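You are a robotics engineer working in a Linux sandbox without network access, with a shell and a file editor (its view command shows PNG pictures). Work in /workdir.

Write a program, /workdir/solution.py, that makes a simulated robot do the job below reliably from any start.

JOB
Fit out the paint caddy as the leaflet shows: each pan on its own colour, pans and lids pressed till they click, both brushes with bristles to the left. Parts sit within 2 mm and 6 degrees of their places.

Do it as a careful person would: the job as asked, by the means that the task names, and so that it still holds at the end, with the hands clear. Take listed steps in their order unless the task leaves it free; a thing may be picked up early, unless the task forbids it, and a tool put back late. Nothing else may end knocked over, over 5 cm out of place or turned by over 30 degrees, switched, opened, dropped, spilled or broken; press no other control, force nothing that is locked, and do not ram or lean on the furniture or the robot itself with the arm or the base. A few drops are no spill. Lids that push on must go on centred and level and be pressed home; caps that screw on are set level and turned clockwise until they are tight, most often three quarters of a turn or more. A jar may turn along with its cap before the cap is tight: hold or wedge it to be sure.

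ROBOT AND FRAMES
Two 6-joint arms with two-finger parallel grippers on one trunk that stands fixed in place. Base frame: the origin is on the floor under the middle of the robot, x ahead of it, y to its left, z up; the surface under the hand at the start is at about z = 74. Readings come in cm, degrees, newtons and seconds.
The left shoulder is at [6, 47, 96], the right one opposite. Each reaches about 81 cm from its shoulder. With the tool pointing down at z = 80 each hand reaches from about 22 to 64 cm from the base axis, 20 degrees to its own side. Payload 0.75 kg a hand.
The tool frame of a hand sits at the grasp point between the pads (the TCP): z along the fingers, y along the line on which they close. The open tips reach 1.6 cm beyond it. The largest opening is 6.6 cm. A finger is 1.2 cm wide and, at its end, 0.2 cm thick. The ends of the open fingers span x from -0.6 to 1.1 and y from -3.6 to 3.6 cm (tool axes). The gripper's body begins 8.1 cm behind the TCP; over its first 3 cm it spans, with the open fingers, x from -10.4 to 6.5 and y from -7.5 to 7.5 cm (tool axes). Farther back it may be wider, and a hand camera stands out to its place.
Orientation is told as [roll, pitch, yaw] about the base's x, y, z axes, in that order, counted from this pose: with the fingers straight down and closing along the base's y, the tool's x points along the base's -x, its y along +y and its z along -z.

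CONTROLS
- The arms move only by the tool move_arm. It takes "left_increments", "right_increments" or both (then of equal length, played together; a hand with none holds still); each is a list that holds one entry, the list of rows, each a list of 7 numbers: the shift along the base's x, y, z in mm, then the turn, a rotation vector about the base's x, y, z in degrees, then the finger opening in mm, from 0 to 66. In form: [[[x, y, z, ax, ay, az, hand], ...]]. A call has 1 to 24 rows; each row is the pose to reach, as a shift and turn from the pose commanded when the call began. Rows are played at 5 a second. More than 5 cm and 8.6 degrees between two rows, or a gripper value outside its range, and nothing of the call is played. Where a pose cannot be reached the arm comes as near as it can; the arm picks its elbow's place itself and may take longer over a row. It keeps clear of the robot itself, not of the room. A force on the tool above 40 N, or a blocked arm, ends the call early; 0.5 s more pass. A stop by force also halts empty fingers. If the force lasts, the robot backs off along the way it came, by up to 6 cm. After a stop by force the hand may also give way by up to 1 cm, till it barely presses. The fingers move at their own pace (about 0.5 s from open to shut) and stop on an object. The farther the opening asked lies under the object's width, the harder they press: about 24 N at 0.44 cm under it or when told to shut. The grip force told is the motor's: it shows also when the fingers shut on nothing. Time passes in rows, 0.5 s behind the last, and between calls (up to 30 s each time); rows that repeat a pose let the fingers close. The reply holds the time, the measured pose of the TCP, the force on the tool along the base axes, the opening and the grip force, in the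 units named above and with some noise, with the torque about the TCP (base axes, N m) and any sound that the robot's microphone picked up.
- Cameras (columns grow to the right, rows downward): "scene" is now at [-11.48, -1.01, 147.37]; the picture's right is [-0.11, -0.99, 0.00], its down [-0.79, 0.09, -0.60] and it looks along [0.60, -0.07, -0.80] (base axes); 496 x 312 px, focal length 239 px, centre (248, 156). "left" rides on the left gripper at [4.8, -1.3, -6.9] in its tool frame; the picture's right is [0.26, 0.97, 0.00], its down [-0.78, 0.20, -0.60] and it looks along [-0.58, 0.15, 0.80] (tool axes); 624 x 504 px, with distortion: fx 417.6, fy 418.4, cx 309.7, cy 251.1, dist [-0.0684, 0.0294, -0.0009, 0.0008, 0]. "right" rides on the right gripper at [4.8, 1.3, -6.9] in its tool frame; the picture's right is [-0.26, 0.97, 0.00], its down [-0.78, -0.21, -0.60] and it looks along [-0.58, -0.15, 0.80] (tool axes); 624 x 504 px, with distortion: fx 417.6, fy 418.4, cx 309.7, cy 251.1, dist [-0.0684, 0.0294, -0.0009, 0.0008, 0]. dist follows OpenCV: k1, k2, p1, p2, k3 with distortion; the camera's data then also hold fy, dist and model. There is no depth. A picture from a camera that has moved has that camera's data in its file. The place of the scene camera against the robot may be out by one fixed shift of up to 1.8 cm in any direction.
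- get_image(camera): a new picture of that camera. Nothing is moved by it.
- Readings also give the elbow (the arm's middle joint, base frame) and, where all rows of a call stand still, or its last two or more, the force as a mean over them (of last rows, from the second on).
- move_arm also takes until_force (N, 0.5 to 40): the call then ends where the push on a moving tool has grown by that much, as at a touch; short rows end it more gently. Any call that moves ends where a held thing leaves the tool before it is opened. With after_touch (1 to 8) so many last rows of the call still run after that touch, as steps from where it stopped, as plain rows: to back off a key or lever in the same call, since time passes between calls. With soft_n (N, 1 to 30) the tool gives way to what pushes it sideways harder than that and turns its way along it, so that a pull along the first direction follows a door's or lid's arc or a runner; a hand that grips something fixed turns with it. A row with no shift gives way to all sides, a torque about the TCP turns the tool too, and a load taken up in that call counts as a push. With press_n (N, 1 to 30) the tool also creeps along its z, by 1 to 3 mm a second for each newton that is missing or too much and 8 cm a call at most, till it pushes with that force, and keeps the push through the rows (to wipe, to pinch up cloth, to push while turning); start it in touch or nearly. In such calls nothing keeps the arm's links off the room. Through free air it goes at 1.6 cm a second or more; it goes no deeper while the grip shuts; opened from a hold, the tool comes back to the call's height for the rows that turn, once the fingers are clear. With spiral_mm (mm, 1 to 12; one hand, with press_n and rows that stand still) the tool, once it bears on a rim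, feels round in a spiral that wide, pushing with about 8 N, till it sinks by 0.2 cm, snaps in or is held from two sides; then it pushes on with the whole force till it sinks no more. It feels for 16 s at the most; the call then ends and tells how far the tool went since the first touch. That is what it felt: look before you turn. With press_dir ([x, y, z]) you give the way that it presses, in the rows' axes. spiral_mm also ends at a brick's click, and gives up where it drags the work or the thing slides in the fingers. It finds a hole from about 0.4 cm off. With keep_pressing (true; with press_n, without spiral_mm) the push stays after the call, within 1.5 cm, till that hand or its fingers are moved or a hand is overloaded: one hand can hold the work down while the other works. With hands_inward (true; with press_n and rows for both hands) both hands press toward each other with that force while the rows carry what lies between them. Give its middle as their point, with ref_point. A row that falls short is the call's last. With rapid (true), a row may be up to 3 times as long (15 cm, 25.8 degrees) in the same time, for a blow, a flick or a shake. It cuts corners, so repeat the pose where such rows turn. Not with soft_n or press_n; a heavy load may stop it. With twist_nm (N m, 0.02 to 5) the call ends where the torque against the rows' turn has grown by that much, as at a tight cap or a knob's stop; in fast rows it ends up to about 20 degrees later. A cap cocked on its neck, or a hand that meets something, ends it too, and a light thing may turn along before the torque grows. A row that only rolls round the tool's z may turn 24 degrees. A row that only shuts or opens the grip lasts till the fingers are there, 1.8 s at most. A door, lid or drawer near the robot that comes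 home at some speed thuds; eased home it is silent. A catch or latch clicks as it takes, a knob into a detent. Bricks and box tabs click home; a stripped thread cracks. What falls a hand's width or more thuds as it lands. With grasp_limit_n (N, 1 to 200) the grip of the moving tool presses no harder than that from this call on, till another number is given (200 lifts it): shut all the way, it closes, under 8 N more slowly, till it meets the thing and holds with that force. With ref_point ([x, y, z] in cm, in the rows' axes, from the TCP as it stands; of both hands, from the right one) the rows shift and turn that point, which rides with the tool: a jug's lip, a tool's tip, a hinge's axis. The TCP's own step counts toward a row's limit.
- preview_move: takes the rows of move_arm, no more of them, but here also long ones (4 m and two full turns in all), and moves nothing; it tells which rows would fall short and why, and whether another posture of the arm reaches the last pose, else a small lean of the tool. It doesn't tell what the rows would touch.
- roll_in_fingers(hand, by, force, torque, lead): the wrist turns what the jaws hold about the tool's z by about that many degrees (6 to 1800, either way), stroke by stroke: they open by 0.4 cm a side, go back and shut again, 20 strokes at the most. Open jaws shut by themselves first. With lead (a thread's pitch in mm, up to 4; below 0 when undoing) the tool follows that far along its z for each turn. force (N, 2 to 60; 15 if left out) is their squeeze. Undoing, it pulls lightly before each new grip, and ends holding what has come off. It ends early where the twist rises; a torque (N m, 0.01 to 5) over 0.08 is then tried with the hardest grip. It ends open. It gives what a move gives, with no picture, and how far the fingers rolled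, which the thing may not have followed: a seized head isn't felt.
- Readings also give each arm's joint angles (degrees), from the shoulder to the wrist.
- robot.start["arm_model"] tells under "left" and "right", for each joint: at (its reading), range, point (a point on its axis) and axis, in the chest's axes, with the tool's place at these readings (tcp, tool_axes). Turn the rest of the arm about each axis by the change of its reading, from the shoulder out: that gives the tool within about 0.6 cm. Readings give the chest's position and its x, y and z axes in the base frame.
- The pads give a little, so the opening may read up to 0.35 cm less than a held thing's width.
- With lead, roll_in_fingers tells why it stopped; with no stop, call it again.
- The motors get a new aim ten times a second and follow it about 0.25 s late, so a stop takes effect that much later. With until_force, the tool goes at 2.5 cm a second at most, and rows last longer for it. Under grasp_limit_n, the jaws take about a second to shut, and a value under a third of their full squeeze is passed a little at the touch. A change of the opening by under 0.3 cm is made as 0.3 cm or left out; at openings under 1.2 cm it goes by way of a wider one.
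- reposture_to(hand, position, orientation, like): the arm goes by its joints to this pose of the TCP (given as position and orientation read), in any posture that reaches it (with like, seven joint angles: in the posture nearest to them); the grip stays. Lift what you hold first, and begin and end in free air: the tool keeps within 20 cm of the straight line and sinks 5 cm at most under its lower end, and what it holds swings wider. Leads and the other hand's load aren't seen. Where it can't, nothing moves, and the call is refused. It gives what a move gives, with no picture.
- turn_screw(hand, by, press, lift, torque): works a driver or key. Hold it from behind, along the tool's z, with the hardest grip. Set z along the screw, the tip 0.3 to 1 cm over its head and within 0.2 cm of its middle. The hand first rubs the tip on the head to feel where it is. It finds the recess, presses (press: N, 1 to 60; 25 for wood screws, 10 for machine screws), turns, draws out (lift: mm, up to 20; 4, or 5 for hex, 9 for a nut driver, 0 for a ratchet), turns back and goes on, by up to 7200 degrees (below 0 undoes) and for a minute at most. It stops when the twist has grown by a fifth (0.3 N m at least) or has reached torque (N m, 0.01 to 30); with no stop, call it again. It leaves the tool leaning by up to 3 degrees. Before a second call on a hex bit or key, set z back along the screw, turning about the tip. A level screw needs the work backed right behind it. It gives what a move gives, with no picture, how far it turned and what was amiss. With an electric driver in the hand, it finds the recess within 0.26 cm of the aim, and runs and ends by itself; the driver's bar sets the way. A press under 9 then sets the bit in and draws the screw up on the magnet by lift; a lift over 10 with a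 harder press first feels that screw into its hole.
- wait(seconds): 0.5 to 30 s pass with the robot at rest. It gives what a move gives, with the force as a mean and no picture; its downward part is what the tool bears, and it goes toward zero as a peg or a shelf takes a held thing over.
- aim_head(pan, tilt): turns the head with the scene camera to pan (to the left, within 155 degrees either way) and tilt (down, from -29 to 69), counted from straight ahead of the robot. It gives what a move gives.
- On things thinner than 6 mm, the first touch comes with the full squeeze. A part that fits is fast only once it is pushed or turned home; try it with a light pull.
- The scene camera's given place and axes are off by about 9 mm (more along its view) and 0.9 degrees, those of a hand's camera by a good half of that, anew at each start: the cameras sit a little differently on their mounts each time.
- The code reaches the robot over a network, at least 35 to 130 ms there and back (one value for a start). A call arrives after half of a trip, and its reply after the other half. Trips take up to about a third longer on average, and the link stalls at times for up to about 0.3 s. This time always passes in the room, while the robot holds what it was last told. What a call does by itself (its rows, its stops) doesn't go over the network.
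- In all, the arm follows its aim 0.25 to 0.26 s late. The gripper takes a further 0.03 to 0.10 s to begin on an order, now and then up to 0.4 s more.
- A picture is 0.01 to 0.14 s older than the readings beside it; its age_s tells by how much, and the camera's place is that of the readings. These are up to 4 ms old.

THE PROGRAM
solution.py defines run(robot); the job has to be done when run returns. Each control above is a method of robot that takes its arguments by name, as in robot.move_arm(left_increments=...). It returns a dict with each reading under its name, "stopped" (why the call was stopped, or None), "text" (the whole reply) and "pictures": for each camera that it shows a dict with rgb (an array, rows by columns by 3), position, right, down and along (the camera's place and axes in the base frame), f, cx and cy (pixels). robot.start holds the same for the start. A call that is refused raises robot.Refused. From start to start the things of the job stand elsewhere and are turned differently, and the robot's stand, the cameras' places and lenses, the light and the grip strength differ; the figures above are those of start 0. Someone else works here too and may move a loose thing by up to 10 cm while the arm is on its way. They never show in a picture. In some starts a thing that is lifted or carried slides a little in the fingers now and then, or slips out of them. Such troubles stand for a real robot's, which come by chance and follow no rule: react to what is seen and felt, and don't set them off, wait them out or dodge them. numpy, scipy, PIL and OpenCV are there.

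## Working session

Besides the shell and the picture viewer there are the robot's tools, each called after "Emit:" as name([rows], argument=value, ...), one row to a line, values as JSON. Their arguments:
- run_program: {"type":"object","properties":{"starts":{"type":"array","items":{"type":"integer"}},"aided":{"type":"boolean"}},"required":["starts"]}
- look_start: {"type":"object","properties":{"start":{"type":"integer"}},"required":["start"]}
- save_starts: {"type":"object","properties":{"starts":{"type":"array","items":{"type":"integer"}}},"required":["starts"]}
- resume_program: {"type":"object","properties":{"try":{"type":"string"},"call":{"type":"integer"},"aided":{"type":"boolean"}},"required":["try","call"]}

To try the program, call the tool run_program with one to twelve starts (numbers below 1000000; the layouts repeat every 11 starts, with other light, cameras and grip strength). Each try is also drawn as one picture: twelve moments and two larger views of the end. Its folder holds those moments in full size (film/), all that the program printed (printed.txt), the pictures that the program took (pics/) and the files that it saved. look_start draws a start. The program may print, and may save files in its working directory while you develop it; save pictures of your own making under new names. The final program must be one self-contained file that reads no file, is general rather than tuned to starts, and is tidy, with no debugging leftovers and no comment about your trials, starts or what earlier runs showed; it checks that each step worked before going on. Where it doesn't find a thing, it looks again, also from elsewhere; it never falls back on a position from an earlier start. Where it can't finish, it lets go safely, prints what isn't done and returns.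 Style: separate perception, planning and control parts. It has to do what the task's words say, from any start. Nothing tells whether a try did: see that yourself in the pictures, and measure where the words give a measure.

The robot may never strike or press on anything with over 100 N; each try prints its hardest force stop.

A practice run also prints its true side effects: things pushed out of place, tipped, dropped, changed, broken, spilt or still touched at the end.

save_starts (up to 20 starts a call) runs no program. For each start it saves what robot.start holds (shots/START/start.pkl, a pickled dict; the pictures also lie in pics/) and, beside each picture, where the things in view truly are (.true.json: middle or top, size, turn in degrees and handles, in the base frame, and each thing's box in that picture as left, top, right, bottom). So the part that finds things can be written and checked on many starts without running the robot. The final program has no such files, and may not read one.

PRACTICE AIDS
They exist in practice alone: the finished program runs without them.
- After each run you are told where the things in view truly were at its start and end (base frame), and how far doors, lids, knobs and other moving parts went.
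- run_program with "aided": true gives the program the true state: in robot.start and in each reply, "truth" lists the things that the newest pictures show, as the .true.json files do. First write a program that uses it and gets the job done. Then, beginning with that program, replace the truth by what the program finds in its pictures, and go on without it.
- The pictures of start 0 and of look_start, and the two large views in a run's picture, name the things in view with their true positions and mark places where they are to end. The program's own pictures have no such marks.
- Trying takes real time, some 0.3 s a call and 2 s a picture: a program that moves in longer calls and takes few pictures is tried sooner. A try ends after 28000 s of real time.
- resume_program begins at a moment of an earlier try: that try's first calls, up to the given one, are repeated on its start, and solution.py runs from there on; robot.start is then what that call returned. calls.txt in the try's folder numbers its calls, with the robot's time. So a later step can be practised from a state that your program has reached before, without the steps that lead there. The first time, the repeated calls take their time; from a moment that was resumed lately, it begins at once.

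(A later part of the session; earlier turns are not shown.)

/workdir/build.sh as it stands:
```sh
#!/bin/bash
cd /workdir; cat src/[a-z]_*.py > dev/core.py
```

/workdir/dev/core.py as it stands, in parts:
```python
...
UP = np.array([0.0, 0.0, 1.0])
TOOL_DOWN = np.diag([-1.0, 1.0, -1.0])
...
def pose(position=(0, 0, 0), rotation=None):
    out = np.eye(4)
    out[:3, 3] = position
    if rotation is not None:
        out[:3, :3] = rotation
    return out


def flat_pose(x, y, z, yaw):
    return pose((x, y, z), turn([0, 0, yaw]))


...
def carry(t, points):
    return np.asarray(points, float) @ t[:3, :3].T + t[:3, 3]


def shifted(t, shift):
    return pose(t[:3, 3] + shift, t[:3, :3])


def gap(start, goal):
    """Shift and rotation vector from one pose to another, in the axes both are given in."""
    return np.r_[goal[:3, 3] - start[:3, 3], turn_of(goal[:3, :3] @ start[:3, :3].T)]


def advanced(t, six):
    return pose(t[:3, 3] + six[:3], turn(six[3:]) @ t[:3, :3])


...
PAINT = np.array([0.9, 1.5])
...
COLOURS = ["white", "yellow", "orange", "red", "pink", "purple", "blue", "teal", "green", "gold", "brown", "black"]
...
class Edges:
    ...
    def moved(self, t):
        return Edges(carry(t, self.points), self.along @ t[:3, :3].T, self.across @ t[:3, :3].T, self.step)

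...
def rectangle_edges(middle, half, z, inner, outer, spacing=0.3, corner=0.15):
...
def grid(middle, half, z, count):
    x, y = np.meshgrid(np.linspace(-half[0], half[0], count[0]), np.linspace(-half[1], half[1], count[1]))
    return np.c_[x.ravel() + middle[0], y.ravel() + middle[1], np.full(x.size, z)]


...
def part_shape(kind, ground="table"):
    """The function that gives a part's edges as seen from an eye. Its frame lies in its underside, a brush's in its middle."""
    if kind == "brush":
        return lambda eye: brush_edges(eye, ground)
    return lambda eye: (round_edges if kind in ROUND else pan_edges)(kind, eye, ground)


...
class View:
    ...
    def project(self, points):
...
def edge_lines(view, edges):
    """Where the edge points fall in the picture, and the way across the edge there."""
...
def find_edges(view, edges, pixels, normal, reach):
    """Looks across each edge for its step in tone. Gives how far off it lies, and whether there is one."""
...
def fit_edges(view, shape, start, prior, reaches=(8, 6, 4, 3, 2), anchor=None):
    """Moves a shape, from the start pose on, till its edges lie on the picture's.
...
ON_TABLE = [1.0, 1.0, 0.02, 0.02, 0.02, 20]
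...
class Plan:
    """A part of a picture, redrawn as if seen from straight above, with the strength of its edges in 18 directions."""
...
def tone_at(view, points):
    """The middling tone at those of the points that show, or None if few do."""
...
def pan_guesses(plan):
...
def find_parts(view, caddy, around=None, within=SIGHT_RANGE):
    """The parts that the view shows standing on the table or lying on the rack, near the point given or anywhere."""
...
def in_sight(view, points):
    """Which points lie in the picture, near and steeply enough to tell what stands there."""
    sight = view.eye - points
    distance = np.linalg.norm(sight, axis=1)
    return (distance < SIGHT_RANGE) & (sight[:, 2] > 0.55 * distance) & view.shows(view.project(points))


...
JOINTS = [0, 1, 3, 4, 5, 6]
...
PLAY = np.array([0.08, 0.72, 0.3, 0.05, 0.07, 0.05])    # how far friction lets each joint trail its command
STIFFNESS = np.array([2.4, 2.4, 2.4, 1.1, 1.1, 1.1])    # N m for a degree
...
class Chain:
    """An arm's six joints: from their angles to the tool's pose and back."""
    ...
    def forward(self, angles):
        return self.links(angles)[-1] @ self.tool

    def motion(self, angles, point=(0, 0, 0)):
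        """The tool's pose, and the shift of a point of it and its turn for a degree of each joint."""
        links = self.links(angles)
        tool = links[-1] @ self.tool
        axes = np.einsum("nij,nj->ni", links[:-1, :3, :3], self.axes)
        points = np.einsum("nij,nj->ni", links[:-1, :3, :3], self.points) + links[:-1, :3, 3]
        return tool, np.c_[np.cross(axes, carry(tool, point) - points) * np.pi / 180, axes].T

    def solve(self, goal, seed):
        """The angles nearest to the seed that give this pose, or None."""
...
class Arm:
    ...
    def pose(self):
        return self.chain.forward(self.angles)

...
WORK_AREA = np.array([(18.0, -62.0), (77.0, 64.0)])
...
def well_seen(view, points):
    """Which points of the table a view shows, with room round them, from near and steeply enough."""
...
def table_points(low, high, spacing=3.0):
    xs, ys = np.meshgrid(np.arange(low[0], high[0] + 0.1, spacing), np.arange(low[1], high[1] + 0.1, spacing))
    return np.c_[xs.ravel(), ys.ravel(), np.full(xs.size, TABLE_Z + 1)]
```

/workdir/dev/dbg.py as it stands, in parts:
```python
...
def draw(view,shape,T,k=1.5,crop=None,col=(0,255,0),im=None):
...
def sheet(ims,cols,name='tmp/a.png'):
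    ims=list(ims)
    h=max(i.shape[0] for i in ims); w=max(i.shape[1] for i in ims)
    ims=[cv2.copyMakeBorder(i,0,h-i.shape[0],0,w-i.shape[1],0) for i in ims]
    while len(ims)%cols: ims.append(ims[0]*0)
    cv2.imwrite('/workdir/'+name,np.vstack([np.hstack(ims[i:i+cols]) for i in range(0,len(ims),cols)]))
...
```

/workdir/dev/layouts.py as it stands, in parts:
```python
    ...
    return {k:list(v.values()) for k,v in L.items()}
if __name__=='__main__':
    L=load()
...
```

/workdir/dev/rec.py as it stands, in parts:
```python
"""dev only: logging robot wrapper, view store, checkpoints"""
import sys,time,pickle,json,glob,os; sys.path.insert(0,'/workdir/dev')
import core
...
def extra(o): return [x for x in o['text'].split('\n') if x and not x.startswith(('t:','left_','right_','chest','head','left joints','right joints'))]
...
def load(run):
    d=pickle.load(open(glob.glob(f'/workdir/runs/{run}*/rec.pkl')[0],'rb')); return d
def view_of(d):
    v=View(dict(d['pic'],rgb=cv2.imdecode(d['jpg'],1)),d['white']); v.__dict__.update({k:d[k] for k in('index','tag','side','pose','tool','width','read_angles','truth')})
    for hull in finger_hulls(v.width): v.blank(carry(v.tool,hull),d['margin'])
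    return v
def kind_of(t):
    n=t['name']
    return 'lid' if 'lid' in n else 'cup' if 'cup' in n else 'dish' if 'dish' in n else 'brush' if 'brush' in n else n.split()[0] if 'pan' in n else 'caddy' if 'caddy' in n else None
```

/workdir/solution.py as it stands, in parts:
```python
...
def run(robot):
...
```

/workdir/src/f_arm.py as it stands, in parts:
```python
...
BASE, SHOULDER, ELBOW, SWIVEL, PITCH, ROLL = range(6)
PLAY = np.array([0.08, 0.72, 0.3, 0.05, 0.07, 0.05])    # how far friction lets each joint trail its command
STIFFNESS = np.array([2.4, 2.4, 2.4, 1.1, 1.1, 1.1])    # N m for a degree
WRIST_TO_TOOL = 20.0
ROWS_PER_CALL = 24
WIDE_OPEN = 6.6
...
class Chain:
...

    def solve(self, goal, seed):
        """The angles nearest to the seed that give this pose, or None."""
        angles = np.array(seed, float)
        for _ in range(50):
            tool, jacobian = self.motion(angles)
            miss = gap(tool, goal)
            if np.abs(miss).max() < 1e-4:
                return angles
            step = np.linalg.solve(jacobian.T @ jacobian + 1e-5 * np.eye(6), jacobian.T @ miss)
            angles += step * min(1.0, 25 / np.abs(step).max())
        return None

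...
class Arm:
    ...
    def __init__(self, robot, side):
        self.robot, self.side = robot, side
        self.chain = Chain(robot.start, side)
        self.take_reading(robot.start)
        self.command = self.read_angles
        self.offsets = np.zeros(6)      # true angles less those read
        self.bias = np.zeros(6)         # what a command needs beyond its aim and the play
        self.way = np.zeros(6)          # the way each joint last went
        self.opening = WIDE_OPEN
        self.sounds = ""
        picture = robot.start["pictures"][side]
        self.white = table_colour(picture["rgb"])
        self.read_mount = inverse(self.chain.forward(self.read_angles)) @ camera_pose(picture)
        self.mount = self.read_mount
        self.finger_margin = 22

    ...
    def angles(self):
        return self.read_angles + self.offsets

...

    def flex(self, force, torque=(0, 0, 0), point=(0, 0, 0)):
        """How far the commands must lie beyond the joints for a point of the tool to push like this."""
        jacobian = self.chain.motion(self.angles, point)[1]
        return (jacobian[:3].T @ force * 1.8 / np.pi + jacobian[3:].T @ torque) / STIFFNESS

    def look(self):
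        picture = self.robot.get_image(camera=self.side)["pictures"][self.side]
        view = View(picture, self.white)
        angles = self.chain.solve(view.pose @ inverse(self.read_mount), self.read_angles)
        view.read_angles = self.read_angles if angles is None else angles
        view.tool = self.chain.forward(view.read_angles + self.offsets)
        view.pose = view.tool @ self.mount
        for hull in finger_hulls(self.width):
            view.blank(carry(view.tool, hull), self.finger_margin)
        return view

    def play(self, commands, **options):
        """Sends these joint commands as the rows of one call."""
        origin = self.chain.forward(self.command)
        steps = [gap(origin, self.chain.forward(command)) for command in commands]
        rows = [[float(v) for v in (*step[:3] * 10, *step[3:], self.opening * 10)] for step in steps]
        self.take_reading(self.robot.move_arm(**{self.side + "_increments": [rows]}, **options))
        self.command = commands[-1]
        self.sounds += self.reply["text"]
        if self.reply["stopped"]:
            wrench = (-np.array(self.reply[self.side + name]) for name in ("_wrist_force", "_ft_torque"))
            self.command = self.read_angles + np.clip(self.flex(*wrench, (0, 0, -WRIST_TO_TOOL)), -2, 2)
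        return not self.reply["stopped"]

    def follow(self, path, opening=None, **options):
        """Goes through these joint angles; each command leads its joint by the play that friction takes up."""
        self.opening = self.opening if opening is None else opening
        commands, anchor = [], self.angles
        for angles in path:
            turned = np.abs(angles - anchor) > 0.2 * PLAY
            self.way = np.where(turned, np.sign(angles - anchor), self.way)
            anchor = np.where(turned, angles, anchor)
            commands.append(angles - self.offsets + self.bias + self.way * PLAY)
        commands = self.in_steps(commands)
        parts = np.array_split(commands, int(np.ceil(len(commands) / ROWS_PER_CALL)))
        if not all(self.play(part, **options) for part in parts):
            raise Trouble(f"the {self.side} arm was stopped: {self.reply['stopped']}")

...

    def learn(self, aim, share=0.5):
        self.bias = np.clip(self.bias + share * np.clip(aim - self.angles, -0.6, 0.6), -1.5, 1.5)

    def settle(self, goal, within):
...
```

```bash
cd /workdir && cat > tmp/t.py <<'E'
import sys; sys.path.insert(0,'dev')
from rec import *
for s in [13,15,16,17,18,19,20,21,22,23,25]:
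    d=load(f'018_start{s}')
    for n,name,kw,o,t in d['log']:
        if name=='move_arm' and extra(o): print(s,n,[x[:230] for x in extra(o)])
d=load('018_start15')
for x in d['res'][:45]: print(x[0][:8].ljust(8),x[1][0],x[2].round(0),'err-bias',x[3]-x[2]-x[4],'way',x[5].astype(int),x[6][:3])
E
python tmp/t.py | cut -c1-330 | head -80
```

```text
16 43 ["left hand out of reach, approached as far as the arm can: row 1 (row 1: the arm would meet the robot's body; short by 1.0 cm and 2.0 degrees)"]
16 45 ["left hand out of reach, approached as far as the arm can: row 1 (row 1: the arm would meet the robot's body; short by 0.4 cm and 1.0 degrees)"]
         l [-11. -18. 121.  -0.  78. -11.] err-bias [-0.34 -0.73 -0.01  0.64  0.66 -0.57] way [-1 -1  1 -1 -1 -1] [-0.26 -0.12  0.33]
         r [-11. -18. 121.  -0.  78. -11.] err-bias [-0.76 -0.18 -0.34  0.93  1.52 -1.03] way [-1  1 -1 -1 -1 -1] [-0.38  0.06  0.26]
calib    l [  27.   54.   31.   12.   84. -121.] err-bias [-0.27  4.12 -6.39  0.41  4.9   0.77] way [ 1  1 -1  1  1 -1] [-0.09  0.1  -1.3 ]
calib    l [  32.   37.   73.   -4.   40. -100.] err-bias [-0.38  1.49 -1.43  1.47  2.73 -1.8 ] way [ 1 -1  1 -1 -1  1] [-0.31  0.13 -1.19]
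calib    l [ 31.  21. 110.  36.  26. -66.] err-bias [-0.45  0.08  0.32  1.58  1.01 -1.82] way [ 1 -1  1  1 -1  1] [-0.44  0.26 -0.27]
calib    l [ 56.  28.  68. -19.  83.  -3.] err-bias [-0.27  0.14  0.79  0.8  -0.53 -0.48] way [ 1  1 -1 -1  1  1] [ 0.   -0.12 -0.51]
calib    l [ 42.  25. 102. -16.  22.  -3.] err-bias [-0.46  0.02  0.47  2.14  0.14 -2.32] way [-1  1  1  1 -1 -1] [-0.16  0.04 -0.1 ]
calib    l [40. 50. 42. 10. 73. 96.] err-bias [ 0.44  0.87 -0.08 -1.52  0.44  0.64] way [-1  1 -1  1  1  1] [-0.02  0.01 -0.78]
calib    l [ 44.  49.  58. -26.  48. 142.] err-bias [ 0.22  1.1  -1.05 -0.37  1.83 -0.  ] way [ 1 -1  1 -1 -1  1] [ 0.07  0.06 -0.08]
survey   l [48. 17. 73. -3. 79. 43.] err-bias [-0.    0.17  0.39 -0.46 -0.59  0.1 ] way [ 1 -1 -1  1  1 -1] [0.41 0.15 0.2 ]
survey   l [ 29.   7.  71.   4. 118.  22.] err-bias [ 0.13  1.03 -1.65  0.12  0.56  0.32] way [-1 -1 -1  1  1 -1] [ 0.43 -0.25  0.37]
survey   l [  8.  19.  62.   2. 119.   3.] err-bias [-0.29  0.95 -0.97  0.39  0.55  0.33] way [-1  1 -1 -1  1 -1] [0.24 0.16 0.16]
survey   l [ 39. -12. 104.  -2. 105. -38.] err-bias [-0.9   0.05 -1.04  0.75  1.04 -0.5 ] way [ 1 -1  1 -1 -1 -1] [-0.    0.24  0.59]
survey   l [  4. -15. 102.   2. 111.  -2.] err-bias [-0.18 -0.24 -0.65  0.39  0.39 -0.15] way [-1 -1 -1  1  1  1] [-0.1  -0.04  0.2 ]
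close wh l [-17.  27.  96.   0.  57.  47.] err-bias [ 0.24 -0.17  0.7  -0.27  0.1   0.03] way [-1  1 -1 -1 -1  1] [-0.56 -0.37 -0.3 ]
settle   l [-17.  27.  96.   0.  57.  47.] err-bias [ 0.29 -0.27  0.91 -0.39 -0.16  0.39] way [-1  1 -1  1  1 -1] [-0.55 -0.25 -0.34]
settle   l [-17.  27.  96.   0.  57.  47.] err-bias [ 0.44 -0.17  0.92 -0.67 -0.38  0.6 ] way [-1  1 -1  1  1 -1] [-0.44 -0.21 -0.41]
down     l [-17.  31.  98.   0.  51.  47.] err-bias [ 0.32 -0.59  1.2  -0.8  -0.27  0.58] way [-1  1  1  1 -1 -1] [-0.52 -0.07 -0.07]
up       l [-17.  25.  95.   0.  60.  47.] err-bias [ 0.31 -0.26  0.84 -0.54 -0.31  0.36] way [-1 -1 -1  1  1 -1] [-0.19 -0.08 -0.24]
close ye l [ 28.  15. 116.   0.  49.   3.] err-bias [-0.17 -0.19  0.8   0.62 -0.13 -0.54] way [ 1  1 -1 -1  1 -1] [-0.15  0.06 -0.13]
settle   l [ 28.  15. 116.   0.  49.   3.] err-bias [-0.39 -0.15  0.79  0.91 -0.07 -0.83] way [ 1  1 -1 -1 -1  1] [-0.1   0.03 -0.09]
settle   l [ 28.  15. 116.   0.  49.   3.] err-bias [-0.17 -0.09  0.71  0.44 -0.1  -0.28] way [ 1  1 -1 -1 -1  1] [-0.05 -0.09 -0.05]
down     l [ 28.  21. 117.   0.  42.   3.] err-bias [-0.24 -0.27  0.79  0.68 -0.13 -0.8 ] way [ 1  1  1 -1 -1  1] [-0.02 -0.05  0.06]
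up       l [ 28.  13. 115.   0.  53.   3.] err-bias [-0.3  -0.33  0.56  0.62  0.01 -0.68] way [ 1 -1 -1 -1  1  1] [ 0.1  -0.04  0.16]
close re l [ 20.  42.  69.  -0.  69. -24.] err-bias [-0.19  0.41  0.53  0.56 -0.14 -0.27] way [-1  1 -1 -1  1 -1] [-0.07 -0.05 -0.56]
settle   l [ 20.  42.  69.  -0.  69. -24.] err-bias [-0.26  0.55  0.58  0.71  0.04 -0.36] way [-1 -1  1 -1  1 -1] [-0.15  0.04 -0.47]
settle   l [ 20.  42.  69.  -0.  69. -24.] err-bias [-0.33  0.69  0.66  0.82  0.06 -0.69] way [ 1 -1  1 -1 -1 -1] [-0.14  0.08 -0.4 ]
down     l [ 20.  45.  71.  -0.  64. -24.] err-bias [-0.22 -0.16  1.07  0.66 -0.24 -0.6 ] way [ 1  1  1 -1 -1  1] [ 0.   -0.04  0.39]
up       l [ 20.  40.  68.  -0.  72. -24.] err-bias [-0.22  0.63  0.54  0.76 -0.17 -0.54] way [-1 -1 -1  1  1  1] [ 0.08 -0.08 -0.25]
up       l [-11. -18. 121.  -0.  78. -11.] err-bias [-0.08 -0.41 -0.52  0.51  0.47 -0.15] way [-1 -1  1 -1  1 -1] [0.26 0.05 0.99]
calib    r [  35.   60.   40.   20.   55. -142.] err-bias [ 0.05  1.94 -2.87 -1.41  3.85  1.49] way [ 1  1 -1  1  1 -1] [-0.57 -0.21 -1.21]
calib    r [  44.   40.   46.  -16.   72. -107.] err-bias [ 0.11  3.   -4.23  0.82  4.23 -1.3 ] way [ 1 -1  1 -1  1  1] [-0.29  0.31 -1.07]
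calib    r [46. 29. 78.  2. 47.  0.] err-bias [-0.51  0.6  -0.18  1.67  0.97 -1.55] way [ 1 -1  1  1 -1  1] [-0.1  -0.31 -0.47]
calib    r [50. 50. 29. -1. 93.  7.] err-bias [-0.35  0.16  0.98  1.2  -0.31 -0.33] way [ 1  1 -1 -1  1  1] [-0.05  0.12 -0.35]
calib    r [ 53.  32.  92. -34.  31.  19.] err-bias [-0.5   0.09  0.37  3.69 -0.14 -3.73] way [-1 -1  1 -1 -1 -1] [-0.41  0.05 -0.2 ]
calib    r [39. 62. 32. 22. 56. 92.] err-bias [ 0.26 -0.65  2.83 -0.92 -1.21  0.35] way [-1  1 -1  1  1  1] [-0.37 -0.15 -0.82]
calib    r [ 67.  52.  41. -28.  66. 112.] err-bias [ 0.5   0.27  1.97 -0.67 -0.87  0.78] way [ 1 -1  1 -1  1  1] [-0.33 -0.01 -1.08]
survey   r [ 50.  41.  34.   0. 106.  45.] err-bias [-0.15  0.34  0.29  0.26 -0.43  0.  ] way [-1 -1 -1  1  1 -1] [ 0.44 -0.15 -0.02]
survey   r [ 48.   9.  70.  -0. 119. -16.] err-bias [-0.56  1.25 -2.11  1.07  1.59 -0.08] way [-1 -1  1 -1  1 -1] [0.27 0.06 0.65]
survey   r [ 55.  -4. 100.   3.  77. -80.] err-bias [-0.55  1.03 -1.9   0.7   2.86 -0.55] way [ 1 -1  1  1 -1 -1] [ 0.08 -0.2   0.73]
survey   r [  7.   8.  82.  -2. 109. -37.] err-bias [-0.53  1.43 -1.65  1.02  1.93 -0.37] way [-1  1 -1 -1  1  1] [0.06 0.04 0.44]
survey   r [ -2.  -8. 103.  -0. 103. -16.] err-bias [-0.64  0.28 -1.39  0.74  1.63 -0.71] way [-1 -1  1  1 -1  1] [-0.13 -0.11  0.87]
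survey   r [ 7.  2. 94.  0. 85. 18.] err-bias [-0.53  0.19 -0.42  1.04  1.25 -0.94] way [ 1  1 -1  1 -1  1] [-0.33  0.06  0.23]
survey   r [ -7.   3.  84.   4. 101. 122.] err-bias [ 0.38  0.67 -0.66 -0.9   0.93 -0.03] way [-1  1 -1  1  1  1] [ 0.09 -0.07 -0.1 ]
close cu r [ 45.  23. 100.   0.  57.  37.] err-bias [-0.36 -0.43  0.95  0.79  0.2  -0.7 ] way [ 1  1 -1 -1 -1 -1] [-0.34 -0.4   0.05]
```

```bash
cd /workdir && cat > tmp/t.py <<'E'
import sys; sys.path.insert(0,'dev')
from rec import *
D=[]
for s in [13,15,17,18,19,20,21,22,23,25]:
    d=load(f'018_start{s}')
    for side in('left','right'):
        ch=Chain(d['start'],side)
        def rd(o):
            R=Rotation.from_euler('xyz',o[side+'_orientation'],degrees=True).as_matrix()@TOOL_DOWN
            return ch.solve(pose(o[side+'_position'],R),np.array(o[side+'_joint angles'])[JOINTS])
        q=rd(d['start']); T=ch.forward(q); T[:3,:3]=TOOL_DOWN; qc=q; items=[]; st=q.copy()
        for n,name,kw,o,t in d['log']:
            if name=='move_arm' and side+'_increments' in kw:
                Ts=[advanced(T,np.r_[np.array(r[:3])/10,r[3:6]]) for r in kw[side+'_increments'][0]]; T=Ts[-1]
                items.append((Ts,rd(o)))
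        dp=np.zeros(3)
        for it in range(3):
            qc=q.copy(); st=q.copy(); rows=[]
            for Ts,qr in items:
                for TT in Ts:
                    x=ch.solve(shifted(TT,dp),qc); qc=qc if x is None else x
                    st=np.clip(st,qc-PLAY,qc+PLAY)
                rows.append((qr,qc.copy(),(qc-st)/PLAY,gap(ch.forward(st),ch.forward(qr)))); st=np.clip(qr,qc-PLAY,qc+PLAY)
            g=np.array([r[3] for r in rows]); dp+=np.median(g[:,:3],0)
        print(s,side,'dp',dp,'rot',np.median(g[:,3:],0),'sd',g.std(0)); D+=rows
qr=np.array([r[0] for r in D]); e=qr-np.array([r[1] for r in D]); w=np.array([r[2] for r in D])
for j in range(6):
    k=(np.abs(w[:,j])>.99)&(qr[:,2]>45); A=np.c_[np.ones(k.sum()),w[k,j]]; x=np.linalg.lstsq(A,e[k,j],rcond=None)[0]; print(j,k.sum(),x,(e[k,j]-A@x).std().round(3))
for j in (1,2):
  for lo,hi in((-20,10),(10,25),(25,40),(40,55),(55,80)):
    k=(np.abs(w[:,j])>.99)&(qr[:,1]>lo)&(qr[:,1]<hi); A=np.c_[np.ones(k.sum()),w[k,j]]; x=np.linalg.lstsq(A,e[k,j],rcond=None)[0]; print(j,lo,hi,k.sum(),x,(e[k,j]-A@x).std().round(3))
E
python tmp/t.py
```

```text
13 left dp [-0.35  0.12 -0.35] rot [ 0.41  1.3  -0.11] sd [0.25 0.15 0.44 0.41 0.44 0.21]
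13 right dp [-0.2  -0.06 -0.4 ] rot [-0.67  1.21  0.31] sd [0.23 0.13 0.56 0.55 0.53 0.2 ]
15 left dp [-0.31  0.11 -0.18] rot [ 0.45  1.18 -0.13] sd [0.26 0.19 0.44 0.49 0.42 0.17]
15 right dp [-0.37 -0.13 -0.29] rot [-0.64  1.26  0.3 ] sd [0.23 0.19 0.56 0.6  0.52 0.16]
17 left dp [-0.28  0.12 -0.03] rot [ 0.33  0.83 -0.1 ] sd [0.26 0.19 0.54 0.57 0.45 0.17]
17 right dp [-0.33 -0.17 -0.6 ] rot [-0.51  1.33  0.37] sd [0.21 0.18 0.54 0.63 0.59 0.23]
18 left dp [-0.23  0.14 -0.43] rot [ 0.68  1.32 -0.22] sd [0.24 0.17 0.49 0.52 0.43 0.17]
18 right dp [-0.21 -0.02 -0.26] rot [-0.17  1.07  0.17] sd [0.22 0.18 0.45 0.54 0.47 0.15]
19 left dp [-0.35  0.07 -0.23] rot [ 0.26  1.15 -0.09] sd [0.22 0.14 0.42 0.48 0.38 0.19]
19 right dp [-0.37 -0.19 -0.25] rot [-0.63  1.19  0.3 ] sd [0.23 0.15 0.57 0.49 0.6  0.16]
20 left dp [-0.19  0.07 -0.14] rot [ 0.56  0.88 -0.26] sd [0.2  0.17 0.41 0.6  0.43 0.16]
20 right dp [-0.18  0.03  0.11] rot [-0.06  0.92  0.23] sd [0.2  0.12 0.46 0.53 0.47 0.24]
21 left dp [-0.33  0.12 -0.3 ] rot [ 0.38  1.18 -0.21] sd [0.24 0.15 0.47 0.57 0.39 0.17]
21 right dp [-0.19 -0.1   0.08] rot [-0.31  0.88  0.19] sd [0.22 0.15 0.49 0.51 0.5  0.19]
22 left dp [-0.21  0.07 -0.14] rot [ 0.44  1.03 -0.11] sd [0.21 0.19 0.42 0.52 0.43 0.2 ]
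22 right dp [-0.28 -0.04 -0.16] rot [-0.35  1.22  0.28] sd [0.31 0.15 0.54 0.56 0.57 0.2 ]
23 left dp [-0.3   0.18 -0.16] rot [ 0.4   1.14 -0.19] sd [0.23 0.14 0.42 0.5  0.35 0.18]
23 right dp [-0.35 -0.02 -0.28] rot [-0.33  1.36  0.12] sd [0.22 0.14 0.43 0.57 0.56 0.17]
25 left dp [-0.27  0.08 -0.26] rot [ 0.14  1.06 -0.07] sd [0.19 0.12 0.33 0.46 0.38 0.14]
25 right dp [-0.19 -0.2   0.17] rot [-0.51  1.14  0.4 ] sd [0.2  0.17 0.49 0.62 0.47 0.23]
0 561 [-0.05 -0.21] 0.217
1 547 [ 0.81 -0.74] 0.703
2 525 [-1.5  -0.25] 0.839
3 534 [ 0.24 -0.31] 0.63
4 579 [ 1.86 -0.21] 0.514
5 562 [-0.39 -0.25] 0.796
1 -20 10 166 [ 0.7 -0.6] 0.617
1 10 25 137 [ 0.59 -0.87] 0.751
1 25 40 135 [ 1.06 -0.75] 0.786
1 40 55 124 [ 1.59 -0.82] 0.733
1 55 80 28 [ 2.23 -0.81] 0.894
2 -20 10 163 [-1.6  -0.35] 0.708
2 10 25 130 [-1.26 -0.15] 0.856
2 25 40 127 [-1.49  0.04] 1.099
2 40 55 120 [-2.05 -0.  ] 1.242
2 55 80 27 [-3.26 -0.1 ] 1.905
```

```bash
cd /workdir && cat > tmp/t.py <<'E'
import sys; sys.path.insert(0,'dev')
from rec import *
for s in [13,15,17,18,19,20]:
    d=load(f'018_start{s}')
    for side in('left','right'):
        ch=Chain(d['start'],side)
        def rd(o):
            R=Rotation.from_euler('xyz',o[side+'_orientation'],degrees=True).as_matrix()@TOOL_DOWN
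            return ch.solve(pose(o[side+'_position'],R),np.array(o[side+'_joint angles'])[JOINTS])
        q=rd(d['start']); T=ch.forward(q); items=[]
        for n,name,kw,o,t in d['log']:
            if name=='move_arm' and side+'_increments' in kw:
                Ts=[advanced(T,np.r_[np.array(r[:3])/10,r[3:6]]) for r in kw[side+'_increments'][0]]; T=Ts[-1]
                items.append((Ts,rd(o)))
        qc=q.copy(); st=q.copy(); A=[];b=[]
        for Ts,qr in items:
            for TT in Ts:
                x=ch.solve(TT,qc); qc=qc if x is None else x
                st=np.clip(st,qc-PLAY,qc+PLAY)
            w=(qc-st)/PLAY; st=qc-w*PLAY
            if qr[2]<40 or qr[4]<25: continue
            tool,J=ch.motion(qr); Ji=np.linalg.inv(J); Jw=ch.motion(qr,(0,0,-20))[1]
            off=np.c_[Ji[:,:3],Ji[:,3:]@tool[:3,:3]]
            el=np.zeros(6); el[1]=np.sin(np.radians(qr[1]))
            A.append(np.c_[off,np.diag(-w),J[2]/STIFFNESS*1.8/np.pi,Jw[2]/STIFFNESS*1.8/np.pi,el]); b.append(qr-qc)
        A=np.array(A); b=np.array(b); x=np.linalg.lstsq(A.reshape(-1,A.shape[2]),b.ravel(),rcond=None)[0]
        print(s,side,len(b),'off',x[:6],'play',x[6:12],'grav',x[12:],'res',(b-A@x).std(0))
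E
python tmp/t.py
```

```text
13 left 31 off [ 0.04 -0.02  0.66  0.75 -0.65 -0.01] play [0.13 0.71 0.47 0.05 0.19 0.17] grav [-2.73 -1.59  0.25] res [0.17 0.2  0.32 0.16 0.24 0.27]
13 right 29 off [ 0.11  0.01  0.89 -0.97 -0.73  0.05] play [0.15 0.78 0.48 0.12 0.18 0.15] grav [-2.2  -1.51  0.62] res [0.13 0.26 0.41 0.15 0.29 0.27]
15 left 27 off [ 0.08 -0.02  0.69  0.46 -0.97  0.03] play [0.14 0.74 0.34 0.11 0.17 0.16] grav [-0.85 -3.07  0.62] res [0.09 0.25 0.25 0.18 0.18 0.18]
15 right 28 off [ 0.04 -0.07  0.92 -1.05 -0.55  0.07] play [0.09 0.78 0.4  0.14 0.2  0.18] grav [-0.25 -4.47  0.5 ] res [0.11 0.22 0.35 0.24 0.26 0.27]
17 left 31 off [ 0.03 -0.    0.78  0.87 -0.68  0.01] play [0.12 0.74 0.38 0.12 0.19 0.17] grav [-1.23 -3.22  0.39] res [0.16 0.3  0.31 0.13 0.22 0.22]
17 right 26 off [ 0.02 -0.16  0.88 -0.99 -0.58  0.12] play [0.22 0.91 0.4  0.14 0.27 0.25] grav [-0.76 -3.03  0.6 ] res [0.19 0.36 0.41 0.19 0.24 0.28]
18 left 31 off [ 0.1  -0.06  0.74  0.97 -0.77 -0.02] play [0.11 0.75 0.5  0.04 0.23 0.16] grav [-0.77 -3.4   0.43] res [0.12 0.25 0.34 0.15 0.29 0.22]
18 right 30 off [ 0.08  0.09  0.73 -0.78 -0.85 -0.04] play [0.11 0.76 0.47 0.09 0.25 0.16] grav [-0.32 -4.41  0.17] res [0.17 0.25 0.32 0.18 0.3  0.22]
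19 left 41 off [ 0.07 -0.02  0.68  0.66 -0.84 -0.04] play [0.13 0.72 0.39 0.07 0.19 0.14] grav [-2.62 -0.95  0.81] res [0.13 0.28 0.4  0.16 0.28 0.19]
19 right 31 off [-0.    0.03  0.87 -1.01 -0.77 -0.07] play [0.1  0.83 0.33 0.1  0.15 0.14] grav [-1.46 -2.37  0.69] res [0.17 0.27 0.44 0.2  0.23 0.31]
20 left 30 off [ 0.05 -0.09  0.76  0.96 -0.7  -0.  ] play [0.13 0.72 0.35 0.11 0.21 0.2 ] grav [-2.03 -2.22  0.4 ] res [0.06 0.15 0.18 0.14 0.2  0.14]
20 right 30 off [ 0.17  0.08  0.74 -0.77 -0.8  -0.  ] play [0.13 0.71 0.32 0.05 0.1  0.2 ] grav [-3.09 -0.85  0.44] res [0.12 0.22 0.24 0.16 0.17 0.19]
```

```bash
cd /workdir && cat > tmp/t.py <<'E'
import sys; sys.path.insert(0,'dev')
from rec import *
AA=[];bb=[];ids=[];k=0;Q=[]
for s in [13,15,17,18,19,20,21,22,23,25]:
    d=load(f'018_start{s}')
    for side in('left','right'):
        ch=Chain(d['start'],side)
        def rd(o):
            R=Rotation.from_euler('xyz',o[side+'_orientation'],degrees=True).as_matrix()@TOOL_DOWN
            return ch.solve(pose(o[side+'_position'],R),np.array(o[side+'_joint angles'])[JOINTS])
        q=rd(d['start']); T=ch.forward(q); items=[]
        for n,name,kw,o,t in d['log']:
            if name=='move_arm' and side+'_increments' in kw:
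                Ts=[advanced(T,np.r_[np.array(r[:3])/10,r[3:6]]) for r in kw[side+'_increments'][0]]; T=Ts[-1]
                items.append((Ts,rd(o)))
        qc=q.copy(); st=q.copy()
        for Ts,qr in items:
            for TT in Ts:
                x=ch.solve(TT,qc); qc=qc if x is None else x
                st=np.clip(st,qc-PLAY,qc+PLAY)
            w=(qc-st)/PLAY
            if qr[2]<40 or qr[4]<25: continue
            tool,J=ch.motion(qr); Ji=np.linalg.inv(J); Jw=ch.motion(qr,(0,0,-20))[1]; Jx=ch.motion(qr,(1,0,0))[1]
            off=np.zeros((6,120)); off[:,6*k:6*k+6]=np.c_[Ji[:,:3],Ji[:,3:]@tool[:3,:3]]
            el=np.zeros(6); el[1]=np.sin(np.radians(qr[1])); f=1.8/np.pi/STIFFNESS
            AA.append(np.c_[off,np.diag(-w),J[2]*f,Jw[2]*f,(Jx[2]-J[2])*f,el]); bb.append(qr-qc); Q.append(np.r_[qr,w])
        k+=1
A=np.array(AA); b=np.array(bb); x=np.linalg.lstsq(A.reshape(-1,A.shape[2]),b.ravel(),rcond=None)[0]; r=b-A@x
print('play',x[120:126],'grav',x[126:],'res',r.std(0),np.median(np.abs(r),0)); print(x[:120].reshape(-1,6)[:4])
E
python tmp/t.py
```

```text
play [0.12 0.74 0.4  0.11 0.19 0.16] grav [-1.45 -2.58  2.95  0.47] res [0.14 0.26 0.32 0.18 0.24 0.22] [0.09 0.18 0.17 0.12 0.15 0.15]
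[[ 0.03 -0.01  0.66  0.75 -0.66 -0.01]
 [ 0.11  0.02  0.89 -0.98 -0.75  0.06]
 [ 0.09 -0.02  0.69  0.45 -0.97  0.03]
 [ 0.04 -0.06  0.87 -1.05 -0.55  0.06]]
```

```bash
cd /workdir && python - <<'E'
s=open('src/f_arm.py').read()
s=s.replace("PLAY = np.array([0.08, 0.72, 0.3, 0.05, 0.07, 0.05]) ","PLAY = np.array([0.1, 0.73, 0.35, 0.07, 0.12, 0.1])  ")
s=s.replace("WRIST_TO_TOOL = 20.0\n","UNBORNE = (4.0, (-0.7, 0, -13.0), 0.47)                 # the hand's weight that sags, where it acts; the upper arm's sag\nWRIST_TO_TOOL = 20.0\n")
s=s.replace('''    def solve(self, goal, seed):''','''    def flex(self, angles, force, torque=(0, 0, 0), point=(0, 0, 0)):
        """How far the commands must lie beyond the joints for a point of the tool to push like this."""
        jacobian = self.motion(angles, point)[1]
        return (jacobian[:3].T @ force * 1.8 / np.pi + jacobian[3:].T @ torque) / STIFFNESS

    def sag(self, angles):
        weight, point, upper_arm = UNBORNE
        sag = self.flex(angles, -weight * UP, point=point)
        sag[SHOULDER] += upper_arm * np.sin(np.radians(angles[SHOULDER]))
        return sag

    def solve(self, goal, seed):''')
a=s.index('    def flex(self, force'); b=s.index('    def look(self)')
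s=s[:a]+s[b:]
s=s.replace('''        self.command = self.read_angles
''','''        self.command = self.read_angles - self.chain.sag(self.read_angles)
''')
s=s.replace('''        self.bias = np.zeros(6)         # what a command needs beyond its aim and the play
''','')
s=s.replace("np.clip(self.flex(*wrench, (0, 0, -WRIST_TO_TOOL)), -2, 2)","np.clip(self.chain.flex(self.angles, *wrench, (0, 0, -WRIST_TO_TOOL)), -2, 2)")
s=s.replace("angles - self.offsets + self.bias + self.way * PLAY","angles - self.offsets - self.chain.sag(angles) + self.way * PLAY")
s=s.replace('''    def learn(self, aim, share=0.5):
        self.bias = np.clip(self.bias + share * np.clip(aim - self.angles, -0.6, 0.6), -1.5, 1.5)
''','''    def learn(self, aim, share=0.6):
        """Rows count from the pose last commanded, which is not told: what a free move misses by shows where that lies."""
        self.command = self.command + share * (self.angles - aim)
''')
open('src/f_arm.py','w').write(s)
E
./build.sh
cat > dev/det.py <<'E'
import sys,time; sys.path.insert(0,'/workdir/dev')
from rec import *
from dbg import draw,sheet
from multiprocessing import Pool
STARTS=[13,15,16,17,18,19,20,21,22,23,25]
def crop(v,shape,T,k=2.2,size=(470,340),at=None,text=''):
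    im=draw(v,shape,T,k); p=(v.project([T[:3,3] if at is None else carry(T,at)])[0]+.5)*k
    im=cv2.warpAffine(im,np.array([[1,0,round(size[0]/2-p[0])],[0,1,round(size[1]/2-p[1])]],float),size)
    cv2.putText(im,text,(3,14),0,.45,(0,255,255),1); return im
def tp(t):
    return flat_pose(*t['centre'][:2],76 if kind_of(t)=='brush' else 74,t['yaw']-90*(kind_of(t)=='brush'))
def one(run):
    d=load(run); C=d['C']; out=[]; vs=[view_of(x) for x in d['views'] if x['tag']!='calib']
    found=[find_parts(v,C) for v in vs]
    for v,ps in zip(vs,found):
        ts=[t for t in v.truth if kind_of(t) not in(None,'caddy')]; used=set()
        ts+=[t for t in d['known'] if kind_of(t) not in(None,'caddy') and len(v.truth)>=16 and not any(np.hypot(*(np.subtract(t['centre'],u['centre'])[:2]))<1 for u in ts)]
        for t in ts:
            k=kind_of(t); c=np.array(t['centre']); m=[p for p in ps if np.linalg.norm((p.place-c)[:2])<2]; dist=np.linalg.norm(v.eye-c)
            if m: used.add(id(m[0]))
            if m and m[0].kind==k: out.append(('ok',k,m[0].share,dist,None,v.tag))
            elif m: out.append(('WRONG',k,m[0].share,dist,crop(v,part_shape(m[0].kind),m[0].pose,min(3,dist/12),(230,200),text=f'{run[-2:]}/{v.index} W {m[0].kind} {m[0].share:.2f}'),v.tag))
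            elif well_seen(v,c[None])[0]: out.append(('MISS',k,0,dist,crop(v,None,tp(t),min(3,dist/12)/(1+(k=='brush')),(230,200),text=f'{run[-2:]}/{v.index} M {k} {dist:.0f}'),v.tag))
        for p in ps:
            if id(p) in used: continue
            others=sum(any(q.kind==p.kind and np.linalg.norm(q.place-p.place)<1.5 and q.share>.75 for q in qs) for qs in found)
            if len(v.truth)>=16 and p.kind in('lid','black','brown','gold') and others>=1: out.append(('ok',p.kind,p.share,p.distance,None,v.tag))
            else: out.append(('FALSE',p.kind,p.share,p.distance,crop(v,part_shape(p.kind),p.pose,min(3,p.distance/12),(230,200),text=f'{run[-2:]}/{v.index} F {p.kind} {p.share:.2f}'),v.tag))
    return out
if __name__=='__main__':
    t=time.time(); out=sum(Pool(2).map(one,[f'018_start{s}' for s in STARTS]),[])
    for k in COLOURS+['dish','cup','lid','brush']:
        o=[x for x in out if x[1]==k]; s=np.array([x[2] for x in o if x[0]=='ok'])
        print(k.ljust(7),{r:sum(x[0]==r for x in o) for r in('ok','MISS','WRONG','FALSE')},'close miss',sum(x[0]!='ok' and x[5]=='close '+k for x in o),np.percentile(s,[5,25,50]) if len(s) else '','false',np.sort([x[2] for x in o if x[0]=='FALSE'])[-3:])
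    bad=sorted([x for x in out if x[0]!='ok' and (len(sys.argv)<2 or x[0] in sys.argv or x[1] in sys.argv)],key=lambda x:x[:2])
    if bad: sheet([bad[i][4] for i in np.unique(np.linspace(0,len(bad)-1,48).astype(int))],8)
    print(time.time()-t)
E
python dev/det.py MISS WRONG
```

```text
white   {'ok': 60, 'MISS': 10, 'WRONG': 0, 'FALSE': 56} close miss 0 [0.62 0.67 0.72] false [0.83 1.   1.  ]
yellow  {'ok': 18, 'MISS': 16, 'WRONG': 4, 'FALSE': 0} close miss 0 [0.54 0.57 0.97] false []
orange  {'ok': 41, 'MISS': 1, 'WRONG': 1, 'FALSE': 0} close miss 0 [0.57 0.65 0.73] false []
red     {'ok': 61, 'MISS': 9, 'WRONG': 0, 'FALSE': 1} close miss 1 [0.54 0.73 0.84] false [0.57]
pink    {'ok': 42, 'MISS': 4, 'WRONG': 1, 'FALSE': 1} close miss 0 [0.54 0.62 0.69] false [0.89]
purple  {'ok': 33, 'MISS': 6, 'WRONG': 1, 'FALSE': 0} close miss 0 [0.57 0.69 0.79] false []
blue    {'ok': 52, 'MISS': 3, 'WRONG': 0, 'FALSE': 0} close miss 0 [0.61 0.72 0.84] false []
teal    {'ok': 42, 'MISS': 0, 'WRONG': 0, 'FALSE': 0} close miss 0 [0.62 0.69 0.83] false []
green   {'ok': 37, 'MISS': 7, 'WRONG': 1, 'FALSE': 0} close miss 0 [0.55 0.62 0.75] false []
gold    {'ok': 41, 'MISS': 0, 'WRONG': 1, 'FALSE': 3} close miss 0 [0.64 0.73 0.77] false [0.62 0.62 0.62]
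brown   {'ok': 39, 'MISS': 0, 'WRONG': 0, 'FALSE': 5} close miss 0 [0.57 0.69 0.8 ] false [0.66 0.73 0.73]
black   {'ok': 40, 'MISS': 1, 'WRONG': 0, 'FALSE': 6} close miss 0 [0.64 0.74 0.89] false [0.71 0.73 0.73]
dish    {'ok': 80, 'MISS': 1, 'WRONG': 2, 'FALSE': 1} close miss 1 [0.62 0.76 0.82] false [0.59]
cup     {'ok': 73, 'MISS': 6, 'WRONG': 2, 'FALSE': 5} close miss 1 [0.55 0.6  0.67] false [0.56 0.61 0.64]
lid     {'ok': 81, 'MISS': 0, 'WRONG': 0, 'FALSE': 2} close miss 0 [0.78 0.86 0.9 ] false [0.61 0.69]
brush   {'ok': 41, 'MISS': 30, 'WRONG': 0, 'FALSE': 0} close miss 6 [0.55 0.62 0.69] false []
53.01045608520508
```

View /workdir/tmp/a.png

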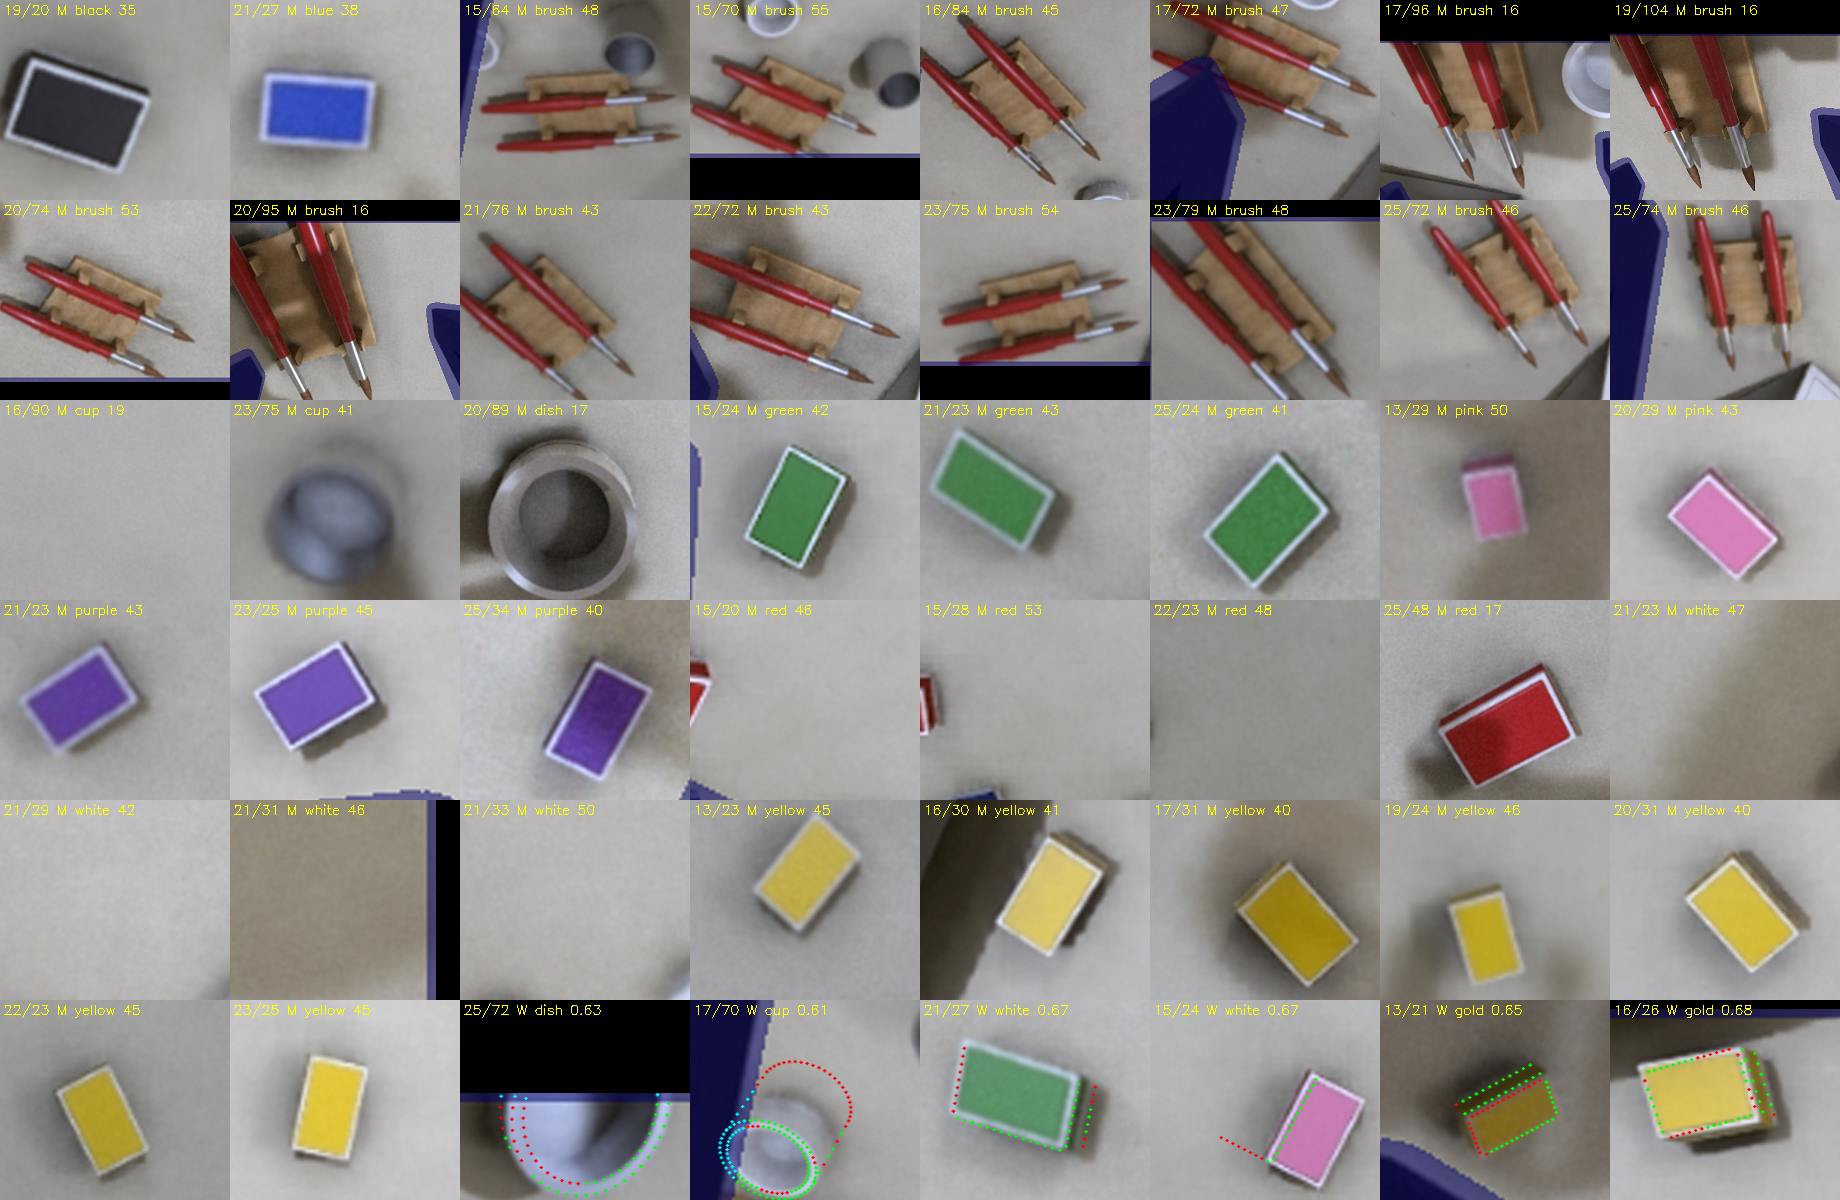

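```bash
cd /workdir && cat > tmp/t.py <<'E'
import sys; sys.path.insert(0,'dev')
from det import *
import core
rows=[]
for s in STARTS[:7]:
    d=load(f'018_start{s}'); C=d['C']
    for x in d['views']:
        if x['side']!='left' or x['tag']=='calib': continue
        v=view_of(x); pts=table_points(*WORK_AREA,1.5); pts=pts[in_sight(v,pts)]
        plan=Plan(v,pts[:,:2].min(0),pts[:,:2].max(0)); gs=list(pan_guesses(plan))
        for t in v.truth:
            k=kind_of(t); c=np.array(t['centre'])
            if k not in COLOURS[1:] or not well_seen(v,c[None])[0]: continue
            m=[g for g in gs if np.linalg.norm((g[1][:3,3]-c)[:2])<1.5]
            if not m: print('no guess',s,v.index,k); continue
            if m[0][0]!=k: print('colour',s,v.index,k,m[0][0],np.exp(tone_at(v,carry(m[0][1],grid((0,0),PAINT*.7,1.5,(4,6)))))-15)
            sh=lambda eye: rectangle_edges((0,0),PAINT,1.5,k,'rim',.2,.25)
            f=fit_edges(v,sh,m[0][1],ON_TABLE,(6,5,5)); e=sh(0).moved(f.pose); px,n=edge_lines(v,e); off,ok=find_edges(v,e,px,n,4)
            rows.append((s,COLOURS.index(k),np.linalg.norm(v.eye-c),off[ok].mean(),off[ok].std(),ok.mean()))
r=np.array(rows)
for lo,hi in((10,22),(22,35),(35,45),(45,60)):
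    k=(r[:,2]>lo)&(r[:,2]<hi); print(lo,hi,k.sum(),r[k,3:].mean(0),r[k,3].std())
for c in range(1,12):
    k=(r[:,1]==c)&(r[:,2]>35); print(COLOURS[c],r[k,3:].mean(0),end='; ')
for s in STARTS[:7]:
    k=(r[:,0]==s)&(r[:,2]>35); print(s,r[k,3:].mean(0),end='; ')
E
python tmp/t.py
```

```text
colour 13 23 yellow gold [191.58 172.71  81.81]
colour 13 33 yellow gold [187.49 166.66  61.49]
colour 15 22 yellow gold [197.32 178.67  56.96]
colour 15 24 yellow gold [202.58 186.88  89.4 ]
colour 16 20 purple white [113.44  90.72 180.62]
no guess 16 26 pink
no guess 16 28 orange
no guess 16 28 red
no guess 16 28 gold
colour 16 30 yellow gold [217.76 198.28 110.86]
colour 16 48 gold brown [67.69 62.17 52.91]
colour 17 25 yellow gold [226.71 204.21  81.55]
no guess 17 33 pink
colour 20 25 yellow gold [210.16 188.6   89.96]
colour 20 31 yellow gold [211.93 187.95  65.34]
10 22 24 [-0.36  0.11  1.  ] 0.1430585971864701
22 35 7 [-0.28  0.33  0.91] 0.5148798885947303
35 45 53 [-0.67  0.52  0.98] 0.5471661086402059
45 60 87 [-0.74  0.53  0.98] 0.264015227446952
yellow [-0.72  0.95  0.93]; orange [-0.86  0.5   1.  ]; red [-0.75  0.32  1.  ]; pink [-0.42  1.36  0.91]; purple [-0.7   0.26  1.  ]; blue [-0.72  0.32  1.  ]; teal [-0.75  0.29  1.  ]; green [-0.75  0.33  1.  ]; gold [-0.92  0.59  1.  ]; brown [-0.65  0.22  1.  ]; black [nan nan nan]; 13 [-0.86  0.66  0.96]; 15 [-0.72  0.38  1.  ]; 16 [-0.61  0.41  0.97]; 17 [-0.65  0.34  0.99]; 18 [-0.78  0.57  0.98]; 19 [-0.75  0.63  0.99]; 20 [-0.58  0.63  0.99]; /workdir/tmp/t.py:24: RuntimeWarning: Mean of empty slice.
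  k=(r[:,1]==c)&(r[:,2]>35); print(COLOURS[c],r[k,3:].mean(0),end='; ')
numpy/_core/_methods.py:136: RuntimeWarning: invalid value encountered in divide
  ret = um.true_divide(
```

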